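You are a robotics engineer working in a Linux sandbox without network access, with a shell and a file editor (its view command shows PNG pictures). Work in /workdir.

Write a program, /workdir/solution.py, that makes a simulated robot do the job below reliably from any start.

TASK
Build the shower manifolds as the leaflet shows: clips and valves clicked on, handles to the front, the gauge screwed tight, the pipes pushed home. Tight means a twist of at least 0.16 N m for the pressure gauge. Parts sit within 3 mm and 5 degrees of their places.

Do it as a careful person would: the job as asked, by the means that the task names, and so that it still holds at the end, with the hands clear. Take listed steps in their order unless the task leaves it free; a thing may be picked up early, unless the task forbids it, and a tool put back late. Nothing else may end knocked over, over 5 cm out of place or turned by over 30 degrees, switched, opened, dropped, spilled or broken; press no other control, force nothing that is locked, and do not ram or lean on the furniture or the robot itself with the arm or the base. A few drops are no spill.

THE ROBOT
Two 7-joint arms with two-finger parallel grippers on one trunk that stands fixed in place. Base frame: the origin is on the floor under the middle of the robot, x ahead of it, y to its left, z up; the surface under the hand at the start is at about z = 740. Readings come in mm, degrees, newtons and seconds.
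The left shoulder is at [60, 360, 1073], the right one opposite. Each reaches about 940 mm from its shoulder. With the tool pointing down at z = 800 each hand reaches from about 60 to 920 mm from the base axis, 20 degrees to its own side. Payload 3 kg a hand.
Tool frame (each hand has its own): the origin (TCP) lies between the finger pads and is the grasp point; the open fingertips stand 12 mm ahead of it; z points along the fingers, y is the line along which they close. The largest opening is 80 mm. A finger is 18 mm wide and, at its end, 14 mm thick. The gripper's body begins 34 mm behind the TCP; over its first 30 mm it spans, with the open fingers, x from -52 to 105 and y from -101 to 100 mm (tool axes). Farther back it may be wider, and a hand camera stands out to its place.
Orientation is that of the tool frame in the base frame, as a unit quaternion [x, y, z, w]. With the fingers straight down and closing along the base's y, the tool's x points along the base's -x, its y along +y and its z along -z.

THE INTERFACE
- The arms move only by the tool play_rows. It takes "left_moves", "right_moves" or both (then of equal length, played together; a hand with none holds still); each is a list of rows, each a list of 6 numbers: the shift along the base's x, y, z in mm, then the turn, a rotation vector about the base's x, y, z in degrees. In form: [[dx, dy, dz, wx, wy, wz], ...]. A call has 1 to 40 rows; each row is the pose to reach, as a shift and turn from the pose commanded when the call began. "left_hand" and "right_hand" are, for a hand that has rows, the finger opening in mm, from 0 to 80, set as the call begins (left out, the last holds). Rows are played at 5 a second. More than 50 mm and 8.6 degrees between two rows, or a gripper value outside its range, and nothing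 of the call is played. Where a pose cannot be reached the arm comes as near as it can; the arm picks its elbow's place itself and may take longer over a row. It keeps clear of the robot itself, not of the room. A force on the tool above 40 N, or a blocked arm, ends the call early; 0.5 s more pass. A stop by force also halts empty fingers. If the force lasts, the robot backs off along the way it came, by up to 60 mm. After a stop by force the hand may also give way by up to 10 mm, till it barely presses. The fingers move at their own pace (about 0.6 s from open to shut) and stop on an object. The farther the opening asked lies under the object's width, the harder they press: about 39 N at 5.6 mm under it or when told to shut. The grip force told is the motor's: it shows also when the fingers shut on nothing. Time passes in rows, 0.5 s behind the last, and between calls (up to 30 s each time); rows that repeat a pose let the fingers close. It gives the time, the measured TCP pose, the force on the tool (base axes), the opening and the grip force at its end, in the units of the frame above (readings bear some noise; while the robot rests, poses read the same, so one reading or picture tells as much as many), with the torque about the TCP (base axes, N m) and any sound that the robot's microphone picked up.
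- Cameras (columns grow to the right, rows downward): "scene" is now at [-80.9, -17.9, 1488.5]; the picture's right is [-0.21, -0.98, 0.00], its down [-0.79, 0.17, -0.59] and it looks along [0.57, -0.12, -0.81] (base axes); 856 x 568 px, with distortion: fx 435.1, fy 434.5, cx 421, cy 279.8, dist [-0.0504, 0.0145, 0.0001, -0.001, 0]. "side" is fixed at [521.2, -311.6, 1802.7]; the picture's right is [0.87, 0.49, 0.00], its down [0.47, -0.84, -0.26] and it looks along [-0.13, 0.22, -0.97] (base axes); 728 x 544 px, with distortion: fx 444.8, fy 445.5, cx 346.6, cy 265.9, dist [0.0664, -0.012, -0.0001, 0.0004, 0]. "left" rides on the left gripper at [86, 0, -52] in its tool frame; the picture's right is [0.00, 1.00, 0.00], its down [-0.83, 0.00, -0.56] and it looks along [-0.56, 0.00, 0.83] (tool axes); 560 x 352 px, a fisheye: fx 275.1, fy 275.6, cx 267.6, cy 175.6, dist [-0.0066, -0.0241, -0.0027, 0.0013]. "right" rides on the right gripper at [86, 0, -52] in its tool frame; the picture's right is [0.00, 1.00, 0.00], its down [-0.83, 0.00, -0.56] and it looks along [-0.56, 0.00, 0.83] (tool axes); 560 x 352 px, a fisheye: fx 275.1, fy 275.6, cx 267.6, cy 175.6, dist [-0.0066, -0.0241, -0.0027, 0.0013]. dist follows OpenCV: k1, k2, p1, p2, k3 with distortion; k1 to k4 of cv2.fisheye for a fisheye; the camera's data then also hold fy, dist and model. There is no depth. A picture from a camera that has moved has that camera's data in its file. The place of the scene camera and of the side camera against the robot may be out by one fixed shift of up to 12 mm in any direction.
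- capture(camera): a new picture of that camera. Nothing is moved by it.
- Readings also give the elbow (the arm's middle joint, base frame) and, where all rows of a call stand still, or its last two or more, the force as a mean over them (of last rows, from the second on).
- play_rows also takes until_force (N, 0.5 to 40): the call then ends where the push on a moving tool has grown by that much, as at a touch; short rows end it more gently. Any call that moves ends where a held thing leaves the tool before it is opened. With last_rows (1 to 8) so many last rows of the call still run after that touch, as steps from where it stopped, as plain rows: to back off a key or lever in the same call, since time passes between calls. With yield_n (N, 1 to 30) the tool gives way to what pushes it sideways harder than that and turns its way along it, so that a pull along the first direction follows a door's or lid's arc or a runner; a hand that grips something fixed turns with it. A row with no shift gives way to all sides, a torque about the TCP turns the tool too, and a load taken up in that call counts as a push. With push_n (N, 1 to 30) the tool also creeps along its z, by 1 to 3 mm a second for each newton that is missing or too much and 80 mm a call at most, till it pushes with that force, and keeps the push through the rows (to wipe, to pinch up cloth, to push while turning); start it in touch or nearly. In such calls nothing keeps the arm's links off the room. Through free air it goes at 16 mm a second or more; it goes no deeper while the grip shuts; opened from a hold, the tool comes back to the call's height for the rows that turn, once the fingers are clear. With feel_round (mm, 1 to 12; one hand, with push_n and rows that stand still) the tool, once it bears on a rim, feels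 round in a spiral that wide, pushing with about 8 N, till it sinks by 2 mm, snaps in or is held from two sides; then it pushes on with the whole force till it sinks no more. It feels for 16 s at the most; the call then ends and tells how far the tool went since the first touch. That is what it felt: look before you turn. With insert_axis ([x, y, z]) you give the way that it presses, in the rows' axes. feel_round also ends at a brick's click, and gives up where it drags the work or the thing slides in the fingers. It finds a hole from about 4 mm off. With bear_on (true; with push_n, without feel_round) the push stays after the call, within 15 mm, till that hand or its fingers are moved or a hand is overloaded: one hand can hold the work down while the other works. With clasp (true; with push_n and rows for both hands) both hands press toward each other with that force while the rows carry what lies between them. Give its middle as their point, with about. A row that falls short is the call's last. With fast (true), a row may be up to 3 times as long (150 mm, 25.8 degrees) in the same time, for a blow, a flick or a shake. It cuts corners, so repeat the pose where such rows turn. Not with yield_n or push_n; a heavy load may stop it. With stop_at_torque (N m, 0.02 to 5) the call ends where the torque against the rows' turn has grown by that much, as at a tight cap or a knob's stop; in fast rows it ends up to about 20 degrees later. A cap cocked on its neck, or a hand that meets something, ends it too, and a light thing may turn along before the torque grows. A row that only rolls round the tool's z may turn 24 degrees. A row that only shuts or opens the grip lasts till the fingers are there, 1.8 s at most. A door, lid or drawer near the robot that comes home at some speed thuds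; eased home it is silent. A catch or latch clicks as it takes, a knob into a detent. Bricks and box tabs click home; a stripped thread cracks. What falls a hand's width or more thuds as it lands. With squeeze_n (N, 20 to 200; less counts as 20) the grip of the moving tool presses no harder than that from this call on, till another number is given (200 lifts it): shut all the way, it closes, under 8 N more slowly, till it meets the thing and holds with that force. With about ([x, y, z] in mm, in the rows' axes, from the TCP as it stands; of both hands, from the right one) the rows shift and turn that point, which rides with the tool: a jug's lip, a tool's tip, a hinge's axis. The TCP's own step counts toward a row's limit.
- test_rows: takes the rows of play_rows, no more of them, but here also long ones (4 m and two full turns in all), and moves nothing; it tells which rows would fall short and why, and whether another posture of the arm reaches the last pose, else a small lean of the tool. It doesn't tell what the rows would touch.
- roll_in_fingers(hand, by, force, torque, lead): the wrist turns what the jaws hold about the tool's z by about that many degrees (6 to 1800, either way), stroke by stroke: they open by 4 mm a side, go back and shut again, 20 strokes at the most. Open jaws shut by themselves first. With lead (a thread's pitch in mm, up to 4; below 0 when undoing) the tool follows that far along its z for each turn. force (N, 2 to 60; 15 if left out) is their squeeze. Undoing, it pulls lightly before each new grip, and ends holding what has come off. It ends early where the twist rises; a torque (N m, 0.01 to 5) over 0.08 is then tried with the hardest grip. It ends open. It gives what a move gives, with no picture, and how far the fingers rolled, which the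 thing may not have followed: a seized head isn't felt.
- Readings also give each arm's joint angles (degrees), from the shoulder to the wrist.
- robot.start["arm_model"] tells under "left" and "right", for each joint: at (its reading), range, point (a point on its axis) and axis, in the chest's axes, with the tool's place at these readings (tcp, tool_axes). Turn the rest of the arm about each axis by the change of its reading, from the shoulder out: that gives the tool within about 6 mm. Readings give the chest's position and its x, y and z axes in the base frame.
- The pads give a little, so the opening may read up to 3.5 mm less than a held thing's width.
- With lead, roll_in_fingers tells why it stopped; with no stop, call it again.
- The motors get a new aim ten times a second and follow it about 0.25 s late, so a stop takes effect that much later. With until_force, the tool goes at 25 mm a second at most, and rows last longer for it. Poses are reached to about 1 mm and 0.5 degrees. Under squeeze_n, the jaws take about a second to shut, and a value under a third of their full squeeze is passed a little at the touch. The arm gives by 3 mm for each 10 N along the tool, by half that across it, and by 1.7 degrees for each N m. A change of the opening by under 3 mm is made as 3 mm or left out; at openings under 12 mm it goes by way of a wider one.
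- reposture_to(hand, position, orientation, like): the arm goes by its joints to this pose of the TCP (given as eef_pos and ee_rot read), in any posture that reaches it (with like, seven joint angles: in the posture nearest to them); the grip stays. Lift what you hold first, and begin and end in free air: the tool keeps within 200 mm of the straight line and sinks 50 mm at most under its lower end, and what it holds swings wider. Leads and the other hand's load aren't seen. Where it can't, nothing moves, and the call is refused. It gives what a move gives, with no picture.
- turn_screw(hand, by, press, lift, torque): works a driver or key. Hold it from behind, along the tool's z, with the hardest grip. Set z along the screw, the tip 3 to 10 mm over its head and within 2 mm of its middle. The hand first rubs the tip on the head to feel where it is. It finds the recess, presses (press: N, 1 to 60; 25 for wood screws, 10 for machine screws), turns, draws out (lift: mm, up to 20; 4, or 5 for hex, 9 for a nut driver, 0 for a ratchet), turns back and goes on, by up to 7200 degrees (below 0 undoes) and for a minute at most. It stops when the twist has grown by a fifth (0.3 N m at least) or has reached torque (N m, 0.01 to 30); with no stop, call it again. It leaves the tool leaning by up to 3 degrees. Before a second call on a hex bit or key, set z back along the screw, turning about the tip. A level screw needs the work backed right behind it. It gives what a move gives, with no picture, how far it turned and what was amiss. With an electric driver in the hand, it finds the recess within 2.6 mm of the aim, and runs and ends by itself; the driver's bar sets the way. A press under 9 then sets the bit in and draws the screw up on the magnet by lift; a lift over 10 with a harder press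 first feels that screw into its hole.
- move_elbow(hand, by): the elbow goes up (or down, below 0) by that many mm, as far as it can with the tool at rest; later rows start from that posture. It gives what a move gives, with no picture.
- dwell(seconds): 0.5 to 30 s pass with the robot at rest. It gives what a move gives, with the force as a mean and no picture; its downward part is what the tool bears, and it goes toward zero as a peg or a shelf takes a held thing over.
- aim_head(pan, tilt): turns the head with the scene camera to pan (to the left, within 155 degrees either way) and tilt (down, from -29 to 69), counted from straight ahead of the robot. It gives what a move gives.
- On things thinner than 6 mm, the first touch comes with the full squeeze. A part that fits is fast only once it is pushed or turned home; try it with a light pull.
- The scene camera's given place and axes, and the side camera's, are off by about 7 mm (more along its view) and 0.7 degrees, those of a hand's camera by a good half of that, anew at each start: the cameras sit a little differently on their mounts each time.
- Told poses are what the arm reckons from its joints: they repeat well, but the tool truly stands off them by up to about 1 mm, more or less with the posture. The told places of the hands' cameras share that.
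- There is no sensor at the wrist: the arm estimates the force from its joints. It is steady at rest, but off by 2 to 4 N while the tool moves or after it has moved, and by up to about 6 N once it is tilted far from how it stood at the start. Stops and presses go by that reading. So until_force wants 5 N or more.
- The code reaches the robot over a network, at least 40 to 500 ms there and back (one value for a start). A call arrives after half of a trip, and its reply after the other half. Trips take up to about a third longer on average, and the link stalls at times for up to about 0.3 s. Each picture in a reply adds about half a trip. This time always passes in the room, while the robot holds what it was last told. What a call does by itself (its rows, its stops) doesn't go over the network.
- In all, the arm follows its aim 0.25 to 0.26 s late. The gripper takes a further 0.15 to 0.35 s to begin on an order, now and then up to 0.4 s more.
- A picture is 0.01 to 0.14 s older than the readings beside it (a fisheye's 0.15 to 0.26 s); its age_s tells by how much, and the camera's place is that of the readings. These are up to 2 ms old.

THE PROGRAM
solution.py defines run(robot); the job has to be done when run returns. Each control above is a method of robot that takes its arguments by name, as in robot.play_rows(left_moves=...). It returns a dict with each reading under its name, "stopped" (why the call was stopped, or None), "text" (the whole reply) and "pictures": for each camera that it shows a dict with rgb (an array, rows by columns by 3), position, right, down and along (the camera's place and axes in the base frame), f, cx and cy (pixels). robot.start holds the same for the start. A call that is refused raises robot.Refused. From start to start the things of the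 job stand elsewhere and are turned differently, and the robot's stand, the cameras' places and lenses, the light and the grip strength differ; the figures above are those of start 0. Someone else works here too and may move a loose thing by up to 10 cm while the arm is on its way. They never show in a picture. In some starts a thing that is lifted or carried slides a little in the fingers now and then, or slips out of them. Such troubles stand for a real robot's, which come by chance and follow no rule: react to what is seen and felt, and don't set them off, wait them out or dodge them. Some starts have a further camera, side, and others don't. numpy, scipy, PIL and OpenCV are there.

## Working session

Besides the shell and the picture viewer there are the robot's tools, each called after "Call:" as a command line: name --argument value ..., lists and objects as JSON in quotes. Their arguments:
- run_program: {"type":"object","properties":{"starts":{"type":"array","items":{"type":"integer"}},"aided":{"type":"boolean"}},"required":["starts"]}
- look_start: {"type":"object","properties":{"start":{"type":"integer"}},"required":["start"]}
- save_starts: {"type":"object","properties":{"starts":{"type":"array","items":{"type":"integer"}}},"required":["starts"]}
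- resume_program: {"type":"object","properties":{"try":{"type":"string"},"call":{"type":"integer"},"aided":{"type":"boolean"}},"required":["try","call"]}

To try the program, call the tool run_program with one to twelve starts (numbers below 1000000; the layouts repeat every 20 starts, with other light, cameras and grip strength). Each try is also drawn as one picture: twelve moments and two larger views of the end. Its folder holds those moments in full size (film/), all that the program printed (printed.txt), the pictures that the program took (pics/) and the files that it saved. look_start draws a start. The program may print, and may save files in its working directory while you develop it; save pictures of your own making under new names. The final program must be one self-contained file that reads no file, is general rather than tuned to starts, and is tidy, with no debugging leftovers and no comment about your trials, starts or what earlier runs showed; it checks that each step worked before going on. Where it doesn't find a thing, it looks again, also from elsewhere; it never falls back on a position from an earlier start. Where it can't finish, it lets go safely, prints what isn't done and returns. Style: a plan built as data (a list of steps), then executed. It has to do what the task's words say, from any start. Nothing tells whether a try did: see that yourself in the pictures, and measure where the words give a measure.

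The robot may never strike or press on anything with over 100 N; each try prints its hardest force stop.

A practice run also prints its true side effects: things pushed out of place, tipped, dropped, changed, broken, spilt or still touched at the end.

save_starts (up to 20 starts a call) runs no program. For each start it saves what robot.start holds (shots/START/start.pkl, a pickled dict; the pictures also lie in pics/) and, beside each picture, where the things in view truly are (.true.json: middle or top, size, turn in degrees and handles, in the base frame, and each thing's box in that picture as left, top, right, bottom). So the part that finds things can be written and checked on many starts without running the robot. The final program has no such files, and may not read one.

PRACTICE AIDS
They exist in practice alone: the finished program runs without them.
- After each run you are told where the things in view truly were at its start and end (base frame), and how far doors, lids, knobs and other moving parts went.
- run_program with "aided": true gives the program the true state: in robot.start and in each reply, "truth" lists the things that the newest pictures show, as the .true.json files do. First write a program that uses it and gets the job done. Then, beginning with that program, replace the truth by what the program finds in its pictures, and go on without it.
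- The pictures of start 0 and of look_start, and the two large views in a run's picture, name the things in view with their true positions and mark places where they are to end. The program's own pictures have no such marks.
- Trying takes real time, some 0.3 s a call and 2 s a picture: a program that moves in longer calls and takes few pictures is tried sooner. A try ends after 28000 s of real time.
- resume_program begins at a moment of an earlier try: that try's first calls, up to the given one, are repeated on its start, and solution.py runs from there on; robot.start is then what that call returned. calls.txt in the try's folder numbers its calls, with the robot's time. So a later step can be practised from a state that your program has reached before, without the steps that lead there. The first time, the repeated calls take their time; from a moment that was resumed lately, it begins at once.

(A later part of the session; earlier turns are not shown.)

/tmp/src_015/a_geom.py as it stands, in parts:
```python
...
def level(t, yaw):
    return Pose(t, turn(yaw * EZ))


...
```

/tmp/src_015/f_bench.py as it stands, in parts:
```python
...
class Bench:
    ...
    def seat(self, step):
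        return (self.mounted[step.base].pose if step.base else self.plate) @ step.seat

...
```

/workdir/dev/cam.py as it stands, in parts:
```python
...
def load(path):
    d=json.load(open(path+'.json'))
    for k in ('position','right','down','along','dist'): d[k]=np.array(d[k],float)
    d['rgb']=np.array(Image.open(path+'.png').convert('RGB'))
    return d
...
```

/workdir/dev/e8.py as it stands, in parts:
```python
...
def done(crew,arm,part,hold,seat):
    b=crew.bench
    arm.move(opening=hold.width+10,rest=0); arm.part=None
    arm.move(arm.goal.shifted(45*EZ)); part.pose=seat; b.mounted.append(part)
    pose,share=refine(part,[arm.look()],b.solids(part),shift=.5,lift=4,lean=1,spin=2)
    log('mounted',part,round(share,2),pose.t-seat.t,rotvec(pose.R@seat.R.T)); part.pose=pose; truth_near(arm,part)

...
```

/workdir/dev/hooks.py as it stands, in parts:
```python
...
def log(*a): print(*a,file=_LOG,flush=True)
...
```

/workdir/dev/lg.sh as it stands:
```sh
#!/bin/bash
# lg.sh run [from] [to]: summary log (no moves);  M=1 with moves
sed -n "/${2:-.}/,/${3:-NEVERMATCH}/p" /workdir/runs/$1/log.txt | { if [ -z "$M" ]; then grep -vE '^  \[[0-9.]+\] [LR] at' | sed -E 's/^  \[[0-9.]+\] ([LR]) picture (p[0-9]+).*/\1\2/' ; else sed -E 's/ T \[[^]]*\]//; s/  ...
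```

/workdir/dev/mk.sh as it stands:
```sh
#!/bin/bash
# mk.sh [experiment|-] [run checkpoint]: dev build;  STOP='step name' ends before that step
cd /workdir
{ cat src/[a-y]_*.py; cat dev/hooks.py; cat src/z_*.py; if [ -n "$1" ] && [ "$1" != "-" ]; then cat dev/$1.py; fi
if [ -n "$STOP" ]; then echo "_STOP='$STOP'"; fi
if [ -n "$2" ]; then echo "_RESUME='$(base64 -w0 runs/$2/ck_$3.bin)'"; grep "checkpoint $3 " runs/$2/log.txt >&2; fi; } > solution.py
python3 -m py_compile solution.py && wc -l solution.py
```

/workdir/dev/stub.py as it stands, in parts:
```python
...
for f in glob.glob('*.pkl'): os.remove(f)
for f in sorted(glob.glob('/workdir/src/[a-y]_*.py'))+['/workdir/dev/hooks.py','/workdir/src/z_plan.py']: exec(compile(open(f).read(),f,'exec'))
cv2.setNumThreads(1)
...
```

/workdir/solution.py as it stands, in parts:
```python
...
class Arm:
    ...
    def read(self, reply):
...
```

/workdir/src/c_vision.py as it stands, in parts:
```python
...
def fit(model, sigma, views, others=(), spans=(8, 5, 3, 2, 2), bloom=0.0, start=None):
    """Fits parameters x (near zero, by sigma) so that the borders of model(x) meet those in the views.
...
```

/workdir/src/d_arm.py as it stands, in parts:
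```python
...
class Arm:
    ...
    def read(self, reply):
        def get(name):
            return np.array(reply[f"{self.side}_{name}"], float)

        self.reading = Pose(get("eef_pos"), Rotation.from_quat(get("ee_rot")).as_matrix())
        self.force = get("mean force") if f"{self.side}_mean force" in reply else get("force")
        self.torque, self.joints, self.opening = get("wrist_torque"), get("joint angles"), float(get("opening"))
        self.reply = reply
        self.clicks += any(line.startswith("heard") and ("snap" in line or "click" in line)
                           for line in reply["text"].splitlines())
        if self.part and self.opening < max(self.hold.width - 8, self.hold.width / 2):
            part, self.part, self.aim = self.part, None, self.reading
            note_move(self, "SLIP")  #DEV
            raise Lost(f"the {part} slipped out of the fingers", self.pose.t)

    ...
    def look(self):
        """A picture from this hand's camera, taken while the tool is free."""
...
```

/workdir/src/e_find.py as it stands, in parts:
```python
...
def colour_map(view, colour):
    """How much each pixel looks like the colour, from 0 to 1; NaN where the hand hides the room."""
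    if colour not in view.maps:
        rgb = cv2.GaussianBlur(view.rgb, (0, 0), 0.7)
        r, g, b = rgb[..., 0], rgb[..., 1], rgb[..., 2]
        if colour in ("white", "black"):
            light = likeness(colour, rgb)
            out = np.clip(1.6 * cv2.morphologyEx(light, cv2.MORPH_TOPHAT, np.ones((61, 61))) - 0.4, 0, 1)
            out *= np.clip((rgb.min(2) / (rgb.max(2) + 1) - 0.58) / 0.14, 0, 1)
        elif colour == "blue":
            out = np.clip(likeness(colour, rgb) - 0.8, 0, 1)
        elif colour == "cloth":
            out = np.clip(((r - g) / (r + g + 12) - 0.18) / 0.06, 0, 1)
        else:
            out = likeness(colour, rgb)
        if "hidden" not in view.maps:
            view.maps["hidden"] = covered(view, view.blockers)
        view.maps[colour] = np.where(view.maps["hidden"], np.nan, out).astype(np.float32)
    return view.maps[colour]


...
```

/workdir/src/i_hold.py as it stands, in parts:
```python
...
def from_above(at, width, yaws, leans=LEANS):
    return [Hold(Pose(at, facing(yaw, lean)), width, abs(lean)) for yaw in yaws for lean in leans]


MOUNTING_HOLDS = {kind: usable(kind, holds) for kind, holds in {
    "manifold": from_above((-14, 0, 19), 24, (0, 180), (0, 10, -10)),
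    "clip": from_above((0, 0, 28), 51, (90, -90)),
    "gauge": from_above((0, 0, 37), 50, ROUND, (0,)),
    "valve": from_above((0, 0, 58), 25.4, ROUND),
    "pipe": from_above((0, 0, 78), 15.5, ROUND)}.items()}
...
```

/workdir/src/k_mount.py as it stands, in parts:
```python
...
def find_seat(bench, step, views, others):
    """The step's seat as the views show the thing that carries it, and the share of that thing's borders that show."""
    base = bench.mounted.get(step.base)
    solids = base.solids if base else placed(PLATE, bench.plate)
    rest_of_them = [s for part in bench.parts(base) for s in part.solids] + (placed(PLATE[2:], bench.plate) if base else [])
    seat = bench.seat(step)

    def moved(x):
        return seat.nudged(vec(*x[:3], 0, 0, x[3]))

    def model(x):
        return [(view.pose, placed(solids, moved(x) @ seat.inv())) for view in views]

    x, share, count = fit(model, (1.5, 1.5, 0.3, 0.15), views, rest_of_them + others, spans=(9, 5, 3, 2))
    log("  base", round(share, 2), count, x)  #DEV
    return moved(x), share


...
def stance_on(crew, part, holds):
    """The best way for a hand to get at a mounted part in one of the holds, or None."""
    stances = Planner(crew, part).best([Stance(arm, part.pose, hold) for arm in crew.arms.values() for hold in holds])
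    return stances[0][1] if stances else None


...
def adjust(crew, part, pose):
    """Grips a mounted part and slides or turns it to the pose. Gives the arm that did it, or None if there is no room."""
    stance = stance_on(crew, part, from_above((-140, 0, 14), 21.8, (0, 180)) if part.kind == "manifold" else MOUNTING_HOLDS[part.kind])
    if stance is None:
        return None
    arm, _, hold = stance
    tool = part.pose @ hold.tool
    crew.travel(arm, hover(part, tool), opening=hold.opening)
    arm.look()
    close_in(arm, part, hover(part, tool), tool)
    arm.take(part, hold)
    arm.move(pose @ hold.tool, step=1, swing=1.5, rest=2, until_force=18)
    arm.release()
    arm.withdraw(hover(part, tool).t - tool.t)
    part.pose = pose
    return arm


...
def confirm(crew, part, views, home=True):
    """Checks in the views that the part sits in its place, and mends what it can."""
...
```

```bash
cd /workdir && cat > dev/e13.py <<'EOF'

_run=run
def run(robot):
    global dev_start
    crew=dev_start(robot); b=crew.bench
    def show(tag,arm,valve):
        v=arm.look(); log('NOW',tag,[(t['centre'],t['yaw']) for t in arm.truth if ('valve' in t['name']) and np.hypot(*(np.array(t['centre'])-valve.middle)[:2])<14]); return v
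    valve=b.mounted['blue valve 2']; seat=b.seat(valve.step)
    arm=adjust(crew,valve,seat@level((0,0,0),7)); v=show('turned',arm,valve)
    confirm(crew,valve,[v]); show('back',arm,valve)
    valve=b.mounted['blue valve 3']; seat=b.seat(valve.step)
    arm=adjust(crew,valve,seat@level((0,0,0),-7)); v=show('turned',arm,valve)
    crew.done.add("check before the pipes")
    dev_start=lambda r:crew
    _run(robot)
EOF
dev/mk.sh e13 017_start47 18
```

```text
2231 solution.py== checkpoint 18 call 398 picture 86 real 1260 cpu 31
```

Call:
resume_program --try "017_start47" --call 398 --aided true

```text
start 47: the program ran to its end; ended at 1098 s after 147 calls; force stops 0; side effects: none; picture: runs/021_start47/film.png
truly, at the start (base frame, mm): hot manifold middle [445.0, 280.0, 785.0], turned 0.0 degrees; red pipe tail middle [534.0, -383.0, 797.0], turned -89.0 degrees; red pipe tail middle [535.0, -458.0, 797.0], turned -89.0 degrees; cold manifold middle [445.0, 199.0, 785.0], turned 0.0 degrees; blue pipe tail middle [459.0, -384.0, 797.0], turned -89.0 degrees; blue pipe tail middle [460.0, -459.0, 797.0], turned -89.0 degrees; blue pipe tail middle [461.0, -534.0, 797.0], turned -89.0 degrees; red push-fit valve middle [376.0, -386.0, 784.0], turned -89.0 degrees; red push-fit valve middle [386.0, -487.0, 764.0], turned 86.0 degrees; blue push-fit valve middle [325.0, -411.0, 763.0], turned -57.0 degrees; blue push-fit valve middle [297.0, -462.0, 784.0], turned -89.0 degrees; blue push-fit valve middle [299.0, -537.0, 784.0], turned -89.0 degrees; saddle clip middle [350.0, 132.0, 760.0], turned -113.0 degrees; saddle clip middle [426.0, 117.0, 760.0], turned -10.0 degrees; saddle clip middle [489.0, 140.0, 760.0], turned -173.0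 degrees; saddle clip middle [571.0, 122.0, 767.0], turned -90.0 degrees
truly, at the end (base frame, mm): hot manifold middle [505.0, -91.0, 784.0], turned -90.0 degrees; red pipe tail middle [505.0, -57.0, 876.0], turned -89.0 degrees; red pipe tail middle [505.0, -113.0, 876.0], turned -90.0 degrees; cold manifold middle [395.0, -91.0, 784.0], turned -90.0 degrees; blue pipe tail middle [396.0, -57.0, 876.0], turned -89.0 degrees; blue pipe tail middle [396.0, -168.0, 876.0], turned -89.0 degrees; blue pipe tail middle [395.0, -112.0, 876.0], turned -89.0 degrees; red push-fit valve middle [497.0, -56.0, 821.0], turned -91.0 degrees; red push-fit valve middle [497.0, -111.0, 821.0], turned -93.0 degrees; blue push-fit valve middle [388.0, -167.0, 821.0], turned -90.0 degrees; blue push-fit valve middle [388.0, -111.0, 821.0], turned -91.0 degrees; blue push-fit valve middle [388.0, -57.0, 821.0], turned -90.0 degrees; saddle clip middle [395.0, -18.0, 777.0], turned 90.0 degrees; saddle clip middle [395.0, -202.0, 777.0], turned 89.0 degrees; saddle clip middle [505.0, -18.0, 777.0], turned 90.0 degrees; saddle clip middle [505.0, -202.0, 777.0], turned 90.0 degrees
```

```bash
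cd /workdir && dev/lg.sh 021_start47 | grep -v "base\|loose\|grip" | cut -c1-140 | head -90; cat runs/021_start47/printed.txt | tail
```

```text
Lp087 Lp088 NOW turned [([388.0, -112.0, 821.0], -83.0)]
 sits blue valve 2 0.93 [-0.6 -0.1 -0.4] [0.1 0.1 6]
 sits blue valve 2 0.98 [-1 0.1 0.8] [0.2 0.3 7.8]
 sits blue valve 2 0.95 [-1 -0.3 1.3] [0.1 -0.5 -0.4]
Lp093 NOW back [([387.0, -111.0, 821.0], -91.0)]
Rp094 Rp095 NOW turned [([387.0, -165.0, 821.0], -97.0)]
== checkpoint 1 call 436 picture 95 real 104 cpu 1
## blue pipe 1
 way mount blue pipe 1 right right [458 -385.9 796.3] [394.7 -57.6 830.5] None
Rp096  pick blue pipe 1.0 [0.1 0 0.3] [-0.1 0 0] hold [0 0 78] [46.6 -173.9 0] 0
 touch 0.1
 pushed -0.0 0
 sits blue pipe 1 0.99 [-0.3 -1 1.8] [0 -0.5 0]
== checkpoint 2 call 450 picture 98 real 154 cpu 2
## blue pipe 2
 way mount blue pipe 0 right right [460.6 -535.7 796.8] [394.7 -112.6 830.5] None
Rp099  pick blue pipe 0.98 [-0.4 0 0.1] [0 -0.1 0] hold [0 0 78] [46.6 -173.9 0] 0
 touch 0.3
 pushed 0.2 0
 sits blue pipe 2 0.99 [-0.3 -0.9 1.7] [0 -0.7 0]
== checkpoint 3 call 464 picture 101 real 210 cpu 2
## blue pipe 3
 way mount blue pipe 0 right right [459.2 -460.9 796.4] [394.8 -167.6 830.5] None
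Rp102  pick blue pipe 0.98 [-0.4 -0.1 0.2] [-0.1 -0.1 0] hold [0 0 78] [46.6 -173.9 0] 0
 touch -0.1
 pushed -0.2 0
 sits blue pipe 3 1.0 [-0.6 -0.7 1.9] [-0.1 -0.6 0]
== checkpoint 4 call 478 picture 104 real 264 cpu 3
## final check
 sits hot manifold 0.83 [1.3 0.7 -0.7] [1.5 0.1 0.1]
 sits cold manifold 0.89 [1 0.7 -1.3] [1.4 0.6 0]
 sits cold left clip 0.8 [-0.4 0.2 0.5] [0.8 -0.5 0.1]
 sits hot left clip 0.85 [0.6 -0.3 -1.1] [0.4 -1 1.2]
 sits cold right clip 0.85 [0.1 0.3 0.4] [0.1 -0.5 -1.9]
 sits hot right clip 0.81 [1.3 -0.7 -1.8] [0 -1.5 -0.1]
 sits gauge 0.89 [0.4 0 -0.3] [0.9 -0.6 0]
 sits red valve 1 0.93 [-0.8 -0.2 -0.1] [0 0.5 -0.1]
 sits red valve 2 0.91 [-0.9 0 0.4] [0.8 0.5 -2.5]
 sits blue valve 1 0.92 [-0.3 -0.2 -0.1] [-0.2 0.4 0.3]
 sits blue valve 2 0.88 [-0.3 -0.1 0.3] [-0.2 0.1 -1.3]
 sits blue valve 3 0.97 [-0.3 -0.1 0] [-0.3 0.3 -6.7]
 sits blue valve 3 0.97 [-0.3 -0.1 0] [-0.3 0.3 -6.7]
 sits blue valve 3 0.94 [-0.8 -0.2 0.8] [-0.5 0.4 -6.9]
Lp110  pick blue pipe 0.97 [-1.5 0.6 0] [-0.1 -0.1 0] hold [0 0 78] [23.5 178.5 0] 0
 sits blue valve 3 0.86 [-0.8 -0.2 0.8] [-0.5 0.3 -7]
 sits blue valve 3 0.96 [-0.5 -0.3 0.3] [-0.6 0.4 -6.9]
 sits blue valve 3 0.96 [-0.7 0.1 -0.7] [0.6 0.2 0]
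 sits red pipe 1 0.97 [0.1 -0.7 -0.8] [-0.5 0 0]
 sits red pipe 2 0.98 [0.7 -0.6 -0.7] [0.4 0 0]
 sits blue pipe 1 1.0 [0.9 0.2 -0.4] [0 -0.1 0]
 sits blue pipe 2 0.98 [0.3 -0.6 -0.5] [-0.3 0.2 0]
== checkpoint 5 call 526 picture 115 real 389 cpu 9
## blue pipe 3
 way mount blue pipe 0 left left [390.2 125.3 796.9] [394.8 -167.6 830.5] None
Lp116  pick blue pipe 0.99 [-0.7 -0.4 0] [-0.2 -0.3 0] hold [0 0 78] [46.6 173.9 0] 0
 touch 20.1
 felt [-1.4 -1.4 -0.3]
 pushed -0.4 0
 sits blue pipe 3 0.99 [0.7 -0.9 0] [0.1 -0.8 0]
== checkpoint 6 call 543 picture 118 real 469 cpu 9
## clearing the hands
```

```bash
cd /workdir && cat > dev/final.sh <<'EOF'
#!/bin/bash
cd /workdir
cat src/*.py | grep -v '#DEV' > solution.py
python3 -m py_compile solution.py && wc -l solution.py
grep -nE '\blog\(|note_|dev_|truth' solution.py | grep -v 'np\.log'
python3 - <<'P'
import ast,re,collections
s=open('/workdir/solution.py').read(); t=ast.parse(s)
words=collections.Counter(re.findall(r'[A-Za-z_]\w*',s))
defs=set()
for n in ast.walk(t):
    if isinstance(n,(ast.FunctionDef,ast.ClassDef)): defs.add(n.name)
    if isinstance(n,ast.Name) and isinstance(n.ctx,ast.Store): defs.add(n.id)
print('once:',sorted(d for d in defs if words[d]==1))
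st={n.attr for n in ast.walk(t) if isinstance(n,ast.Attribute) and isinstance(n.ctx,ast.Store)}
ld={n.attr for n in ast.walk(t) if isinstance(n,ast.Attribute) and isinstance(n.ctx,ast.Load)}
print('attrs never read:',st-ld)
for f in ast.walk(t):
    if isinstance(f,ast.FunctionDef):
        S={n.id for n in ast.walk(f) if isinstance(n,ast.Name) and isinstance(n.ctx,ast.Store)}|{a.arg for a in f.args.args}
        L={n.id for n in ast.walk(f) if isinstance(n,ast.Name) and isinstance(n.ctx,ast.Load)}
        u={x for x in S-L if not x.startswith('_') and x!='self'}
        if u: print('unused in',f.name,u)
print('long:',[(i+1,len(l)) for i,l in enumerate(s.split('\n')) if len(l)>130])
P
EOF
chmod +x dev/final.sh; dev/final.sh; python3 -c "import pyflakes" 2>&1
```

```text
2120 solution.py
once: ['__call__', '__matmul__', '__str__', 'run']
attrs never read: {'torque', 'force'}
unused in colour_map {'b'}
unused in find_seat {'count'}
long: [(1929, 135)]
Traceback (most recent call last):
  File "<string>", line 1, in <module>
    import pyflakes
ModuleNotFoundError: No module named 'pyflakes'
```

```bash
cd /workdir && python3 - <<'EOF'
import re
def sub(f,a,b):
    p='/workdir/src/'+f; s=open(p).read(); assert s.count(a)==1,(f,a,s.count(a)); open(p,'w').write(s.replace(a,b))
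sub('d_arm.py','''        self.force = get("mean force") if f"{self.side}_mean force" in reply else get("force")
        self.torque, self.joints, self.opening = get("wrist_torque"), get("joint angles"), float(get("opening"))
        self.reply = reply
''','''        self.force, self.torque = get("force"), get("wrist_torque")  #DEV
        self.joints, self.opening, self.reply = get("joint angles"), float(get("opening")), reply
''')
sub('e_find.py','''        r, g, b = rgb[..., 0], rgb[..., 1], rgb[..., 2]
        if colour in ("white", "black"):''','''        r, g = rgb[..., 0], rgb[..., 1]
        if colour in ("white", "black"):''')
sub('k_mount.py','''    x, share, count = fit(model, (1.5, 1.5, 0.3, 0.15), views, rest_of_them + others, spans=(9, 5, 3, 2))
    log("  base", round(share, 2), count, x)  #DEV''','''    x, share, _ = fit(model, (1.5, 1.5, 0.3, 0.15), views, rest_of_them + others, spans=(9, 5, 3, 2))
    log("  base", round(share, 2), _, x)  #DEV''')
sub('k_mount.py','''    stance = stance_on(crew, part, from_above((-140, 0, 14), 21.8, (0, 180)) if part.kind == "manifold" else MOUNTING_HOLDS[part.kind])
''','''    holds = from_above((-140, 0, 14), 21.8, (0, 180)) if part.kind == "manifold" else MOUNTING_HOLDS[part.kind]
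    stance = stance_on(crew, part, holds)
''')
EOF
dev/final.sh; dev/mk.sh -; (TAIL=12 dev/all.sh 3 1 0 1 2 3 4 5 6 7 8 9 10 11 12 13 14 15 16 17 18 19 > /tmp/stub_all.txt 2>&1 &); sleep 570; grep -v "^SLID\|^MOVED" /tmp/stub_all.txt | cut -c1-150 | head -70
```

```text
2119 solution.py
once: ['__call__', '__matmul__', '__str__', 'run']
attrs never read: set()
long: []
2215 solution.py
red pipe 1: the red pipe is not where it was
layout 0 seed 3: bad [] sim 665 calls 285 real 40 aside 0 meet 1 felt 0 repost 0
cold right clip: the clip is not where it was
layout 1 seed 3: bad [] sim 660 calls 279 real 41 aside 0 meet 1 felt 0 repost 1
DROPPED gauge [0. 0. 1.]
gauge: the gauge slipped out of the fingers
DROPPED gauge [0. 0. 1.]
gauge: the gauge slipped out of the fingers
red valve 1: the right arm does not come up
red valve 1: the right arm does not come up
red valve 1: the right arm does not come up
red valve 1: the right arm does not come up
red valve 1: the right arm does not come up
not done: red valve 1, red valve 2, blue valve 1, blue valve 2, blue valve 3, check before the pipes, red pipe 1, red pipe 2, blue pipe 1, blue pipe 2
the hands are not clear: the right arm does not come up
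layout 3 seed 3: bad ['red valve 1', 'red valve 2', 'blue valve 1', 'blue valve 2', 'blue valve 3', 'red pipe 1', 'red pipe 2', 'blue pipe 1', 'blue p
blue valve 1: the fingers missed the blue valve
blue pipe 3: the fingers missed the blue pipe
layout 2 seed 3: bad [] sim 697 calls 301 real 42 aside 0 meet 2 felt 0 repost 1
layout 5 seed 3: bad [] sim 712 calls 301 real 44 aside 1 meet 3 felt 0 repost 0
gauge: the fingers missed the gauge
DROPPED gauge [ 0.  0. -1.]
gauge: the gauge slipped out of the fingers
red pipe 1: the red pipe is not where it was
COLLISION right red pipe -6.3
red pipe 1: the fingers missed the red pipe
layout 4 seed 3: bad [] sim 912 calls 404 real 61 aside 1 meet 3 felt 0 repost 0
hot left clip: the clip is not where it was
DROPPED clip [0. 1. 0.]
hot left clip: the clip slipped out of the fingers
hot right clip: no hand can get at a clip
hot right clip: no hand can get at a clip
hot right clip: no hand can get at a clip
hot right clip: no hand can get at a clip
layout 6 seed 3: bad [] sim 801 calls 347 real 53 aside 1 meet 3 felt 0 repost 0
DROPPED clip [0. 0. 1.]
cold left clip: the clip slipped out of the fingers
red valve 1: the red valve is not where it was
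red valve 1: the red valve is not where it was
COLLISION right blue pipe -3.0
blue pipe 2: the fingers missed the blue pipe
layout 7 seed 3: bad [] sim 851 calls 369 real 52 aside 2 meet 4 felt 1 repost 0
COLLISION right gauge -6.4
gauge: the fingers missed the gauge
gauge: the gauge is not where it was
DROPPED blue pipe [0. 1. 0.]
blue pipe 3: the blue pipe slipped out of the fingers
layout 8 seed 3: bad [] sim 807 calls 352 real 51 aside 2 meet 3 felt 0 repost 0
cold left clip: the clip is not where it was
layout 9 seed 3: bad [] sim 691 calls 296 real 52 aside 1 meet 1 felt 0 repost 1
blue valve 1: the blue valve is not where it was
DROPPED red pipe [0. 1. 0.]
red pipe 2: the red pipe slipped out of the fingers
red pipe 2: no hand can get at a red pipe
red pipe 2: no hand can get at a red pipe
red pipe 2: no hand can get at a red pipe
red pipe 2: no hand can get at a red pipe
not done: red pipe 2, blue pipe 1, blue pipe 2, blue pipe 3, final check, clearing the hands
layout 11 seed 3: bad ['red pipe 2', 'blue pipe 1', 'blue pipe 2', 'blue pipe 3'] sim 640 calls 267 real 40 aside 1 meet 1 felt 1 repost 0
DROPPED blue pipe [0. 1. 0.]
blue pipe 3: the blue pipe slipped out of the fingers
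layout 10 seed 3: bad [] sim 680 calls 288 real 43 aside 0 meet 1 felt 0 repost 0
red pipe 1: a blue pipe is not where it was
DROPPED red pipe [0. 1. 0.]
red pipe 2: the red pipe slipped out of the fingers
red pipe 2: no hand can get at a red pipe
red pipe 2: no hand can get at a red pipe
red pipe 2: no hand can get at a red pipe
red pipe 2: no hand can get at a red pipe
not done: red pipe 2, blue pipe 1, blue pipe 2, blue pipe 3, final check, clearing the hands
```

```bash
cd /workdir && sleep 20; grep "^layout" /tmp/stub_all.txt | tail -9 | cut -c1-130; F='s/ T \[[^]]*\]//; s/ F \[[^]]*\]//; s/ err \[[^]]*\]//; s/ +/ /g'; grep -n -B14 -m1 "does not come up" /tmp/stub/3_3/log.txt | sed -E "$F" | cut -c1-220
```

```text
layout 10 seed 3: bad [] sim 680 calls 288 real 43 aside 0 meet 1 felt 0 repost 0
layout 12 seed 3: bad ['red pipe 2', 'blue pipe 1', 'blue pipe 2', 'blue pipe 3'] sim 628 calls 270 real 43 aside 2 meet 0 felt 0 
layout 13 seed 3: bad [] sim 696 calls 298 real 47 aside 2 meet 1 felt 1 repost 0
layout 14 seed 3: bad [] sim 749 calls 328 real 51 aside 2 meet 2 felt 0 repost 0
layout 16 seed 3: bad [] sim 728 calls 310 real 43 aside 1 meet 2 felt 0 repost 0
layout 15 seed 3: bad [] sim 893 calls 389 real 121 aside 5 meet 3 felt 0 repost 0
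layout 17 seed 3: bad [] sim 780 calls 334 real 46 aside 1 meet 3 felt 1 repost 0
layout 18 seed 3: bad [] sim 825 calls 353 real 55 aside 4 meet 1 felt 0 repost 0
layout 19 seed 3: bad [] sim 744 calls 320 real 45 aside 1 meet 1 felt 0 repost 0
239- [426.2] R at [ 514.6 -213.1 826.2] ypr [ 0. 0.1 -120. ] op 63.0 g 0 q [ -20 19 34 141 -25 25 -204] {'right_hand': 63.0} 
240-!! SHORT
241- [427.9] R at [ 514.5 -213.1 856.3] ypr [ 0. 0.1 -120. ] op 63.0 g 0 q [ -25 15 40 141 -20 29 -208] 
242-!! SHORT
243- [429.2] R at [ 514.1 -213.2 855.9] ypr [ 0. 0.1 -120. ] op 63.0 g 0 q [ -25 15 40 141 -20 29 -208] 
244- base 1.0 239 [ 0. 0. -0.1 0. ]
245- sits gauge 1.0 [ 0. -0.1 0. ] [-0.1 -0.1 -0. ]
246-== checkpoint 11 call 209 picture 0 real 25 cpu 25
247-## red valve 1
248- way mount red valve 5 right right [ 388.1 -485.8 784. ] [ 514.6 -103.3 788.1] None
249- test right falls short
250- test right falls short
251-!! SHORT
252- [430.8] R at [ 514.5 -213.2 856.2] ypr [ 0. 0.1 -120. ] op 63.0 g 0 q [ -25 15 40 141 -20 29 -208] 
253:!! TROUBLE red valve 1 the right arm does not come up
```

```bash
cd /workdir && for l in 11 12 13 6; do echo L$l; grep -E "DROPPED|found|gone|TROUBLE|calibrate right" /tmp/stub/${l}_3/log.txt | sed -n '1p;/DROPPED/,$p' | cut -c1-130 | head -7; done
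```

```text
L11
  calibrate right 1.0 [514.1 -64.  746. ] [ 0. -0.  0.] [ 0.9  0.9 -2.1] [-0.1 -0.2  0. ] [0. 0. 0. 0. 0. 0. 0. 0. 0. 0. 0. 0. 0. 
!! DROPPED red pipe [ 697.8 -209.9  747.8] [0. 1. 0.]
!! TROUBLE red pipe 2 the red pipe slipped out of the fingers
  gone blue pipe [ 531.  -329.   797.3]
  found red pipe [ 697.7 -209.9  747.9] [-0.  1. -0.] 1.0
  found blue pipe [ 573.  -336.9  797.2] [0. 0. 1.] 1.0
!! TROUBLE red pipe 2 no hand can get at a red pipe
L12
  calibrate right 1.0 [522.1 -62.4 746. ] [ 0. -0.  0.] [-3.6  2.7  1.2] [-0.3 -0.2 -0.3] [0. 0. 0. 0. 0. 0. 0. 0. 0. 0. 0. 0. 0. 
!! DROPPED red pipe [ 613.4 -176.   753.8] [0. 1. 0.]
!! TROUBLE red pipe 2 the red pipe slipped out of the fingers
  found red pipe [ 613.4 -176.   753.6] [ 0.  1. -0.] 0.96
!! TROUBLE red pipe 2 no hand can get at a red pipe
  gone blue pipe [ 497.2 -321.3  797.1]
  found blue pipe [ 462.7 -256.2  785.1] [-0. -0.  1.] 1.0
L13
  calibrate right 1.0 [498.8 -20.1 746.1] [ 0. -0. -0.] [ 2.2 -1.  -3.2] [-0.1  0.3 -0.1] [0. 0. 0. 0. 0. 0. 0. 0. 0. 0. 0. 0. 0. 
L6
  calibrate right 1.0 [ 549.8 -170.8  746.1] [-0. -0. -0.] [-3.4 -0.5 -1.9] [ 0.3 -0.   0.3] [0. 0. 0. 0. 0. 0. 0. 0. 0. 0. 0. 0. 
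!! DROPPED clip [ 531.  -118.6  753.3] [0. 1. 0.]
!! TROUBLE hot left clip the clip slipped out of the fingers
  found clip [ 531.  -118.6  753.3] [0. 1. 0.] 0.79
!! TROUBLE hot right clip no hand can get at a clip
!! TROUBLE hot right clip no hand can get at a clip
!! TROUBLE hot right clip no hand can get at a clip
```

```bash
cd /workdir && F='s/ T \[[^]]*\]//; s/ F \[[^]]*\]//; s/ err \[[^]]*\]//; s/ +/ /g'; for r in 017_start47 017_start25; do sed -n '/## gauge/,/## red valve 1/p' runs/$r/log.txt | grep -E "\] [LR] at" | tail -7 | sed -E "$F" | cut -c1-150; echo; done; sed -n 225,238p /tmp/stub/3_3/log.txt | sed -E "$F" | cut -c1-150; python3 -c "
import pickle;s=pickle.load(open('/workdir/shots/0/start.pkl','rb'));print(s['arm_model']['right']['range'],s['arm_model']['left']['range'])"
```

```text
 [394.1] R at [ 506.3 -168.1 832.7] ypr [ 0. -0.3 30.1] op 49.0 g 33.7 q [ 128 -51 -108 134 -70 52 38] {'until_force': 7} stopped in row 12 (right han
 [396.5] R at [ 505.7 -168.8 831.7] ypr [ -0.1 0.4 -77.1] op 48.8 g 33.6 q [ 162 -20 -142 139 -27 28 120] {'push_n': 6} ['right hand out of reach, app
 [460.6] R at [ 505.8 -168.5 828.1] ypr [ -0.5 -0.5 -56.9] op 74.0 g 0.1 q [ 140 -34 -121 136 -53 38 117] roll ['fingers rolled: 880.0', 'strokes: 6']
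 [519.6] R at [ 506.3 -167.8 826.6] ypr [ -0.1 1.5 140.5] op 74.0 g 0.0 q [ 127 -58 -106 133 -74 59 -70] roll the twist at the wrist rose to the torqu
 [533.6] R at [ 506. -168. 826.7] ypr [ -0.1 0.7 133.7] op 73.8 g 0.0 q [ 127 -57 -106 133 -74 57 -63] roll the twist at the wrist rose to the torque 
 [535.1] R at [ 506. -168. 826.7] ypr [ -0.1 0.7 133.7] op 62.8 g 0.0 q [ 127 -57 -106 133 -74 57 -63] {'right_hand': 63.0} 
 [536.8] R at [ 506.4 -168.2 871.9] ypr [ -0.1 0.7 133.7] op 62.8 g 0.2 q [123 -54 -99 134 -68 60 -66] 

 [293.9] R at [604.2 -64.2 833. ] ypr [-0.1 -0.2 30.3] op 49.1 g 30.0 q [ 85 60 -65 107 65 60 -38] {'until_force': 7} stopped in row 12 (right hand): 
 [296.9] R at [603.4 -65. 831.8] ypr [ -0.1 -0. -130.5] op 49.1 g 30.1 q [ 88 67 -71 106 72 66 120] {'push_n': 6} ['right hand out of reach, approache
 [362.8] R at [602.9 -63.6 828. ] ypr [ 0.1 0.3 -110.9] op 74.4 g 0.0 q [ 61 38 -34 110 32 41 119] roll ['fingers rolled: 880.0', 'strokes: 6']
 [412.9] R at [603.2 -64.7 827.6] ypr [ 1. -0.2 72.8] op 74.6 g 0.1 q [ 18 32 10 112 -8 36 -40] roll the twist at the wrist rose to the torque asked f
 [427.1] R at [603.4 -65.1 828. ] ypr [ 1.1 -0.7 66.9] op 74.6 g 0.0 q [ 19 32 9 112 -7 36 -35] roll the twist at the wrist rose to the torque asked f
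 [428.5] R at [603.4 -65.1 828. ] ypr [ 1.1 -0.7 66.9] op 62.7 g 0.1 q [ 19 32 9 112 -7 36 -35] {'right_hand': 63.0} 
 [430.0] R at [602.4 -65.1 872.2] ypr [ 1.1 -0.7 66.9] op 62.7 g 0.1 q [ 18 27 10 113 -6 40 -35] 

 [273.7] R at [ 406.5 -660.2 777.4] ypr [-0. -0. 30.] op 49.1 g 0 q [-41 22 0 144 0 14 -71] {'right_hand': 0.0} 
 [275.6] R at [ 407.1 -659.9 808.9] ypr [-0. -0. 30.] op 49.1 g 0 q [-41 16 0 145 0 19 -71] 
 [280.3] R at [ 514.6 -213.5 859.3] ypr [ 0. -0. 60.] op 49.1 g 0 q [ 18 11 0 142 0 28 -42] 
 grip 0.99 [-0.1 0. 0.1 -0. -0.1 -0. 0. 0. ]
 loose 0.99 [-0.1 0. 0. -0. -0.1 -0. 0. 0.1]
 loose 0.99 [-0.1 0. 0. -0. -0.1 -0. 0. 0.1]
 loose 0.99 [-0.1 0. 0. -0. -0.1 -0. 0. 0. ]
 base 0.98 66 [-0. -0. -0. 0.]
 [283.5] R at [ 514.4 -213.4 833.2] ypr [-0. 0. 60.] op 49.1 g 0 q [ 18 15 0 142 0 24 -42] {'until_force': 7} force 
 touch 7.0
 [287.2] R at [ 514.6 -213.4 833.1] ypr [ 0. 0.1 -120. ] op 49.1 g 0 q [ -20 18 35 141 -24 26 -205] {'push_n': 6} 
 [357.2] R at [ 514.4 -213.4 829.1] ypr [ 0. 0.1 -120. ] op 74.0 g 0 q [ -20 18 35 141 -24 26 -205] roll 
 [414.9] R at [ 514.2 -213.2 825.9] ypr [ 0. 0.1 -120. ] op 74.0 g 0 q [ -20 18 35 141 -24 26 -205] roll the twist rose 
 [424.9] R at [ 514.6 -213.3 826.2] ypr [ 0. 0.1 -120. ] op 74.0 g 0 q [ -20 18 35 141 -24 26 -205] roll the twist rose 
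[[-164.0, 164.0], [-99.0, 99.0], [-164.0, 164.0], [6.0, 174.0], [-164.0, 164.0], [-33.0, 179.0], [-209.0, 119.0]] [[-164.0, 164.0], [-99.0, 99.0], [-164.0, 164.0], [6.0, 174.0], [-164.0, 164.0], [-33.0, 179.0], [-209.0, 119.0]]
```

```bash
cd /workdir && dev/mk.sh -
```

```text
2215 solution.py
```

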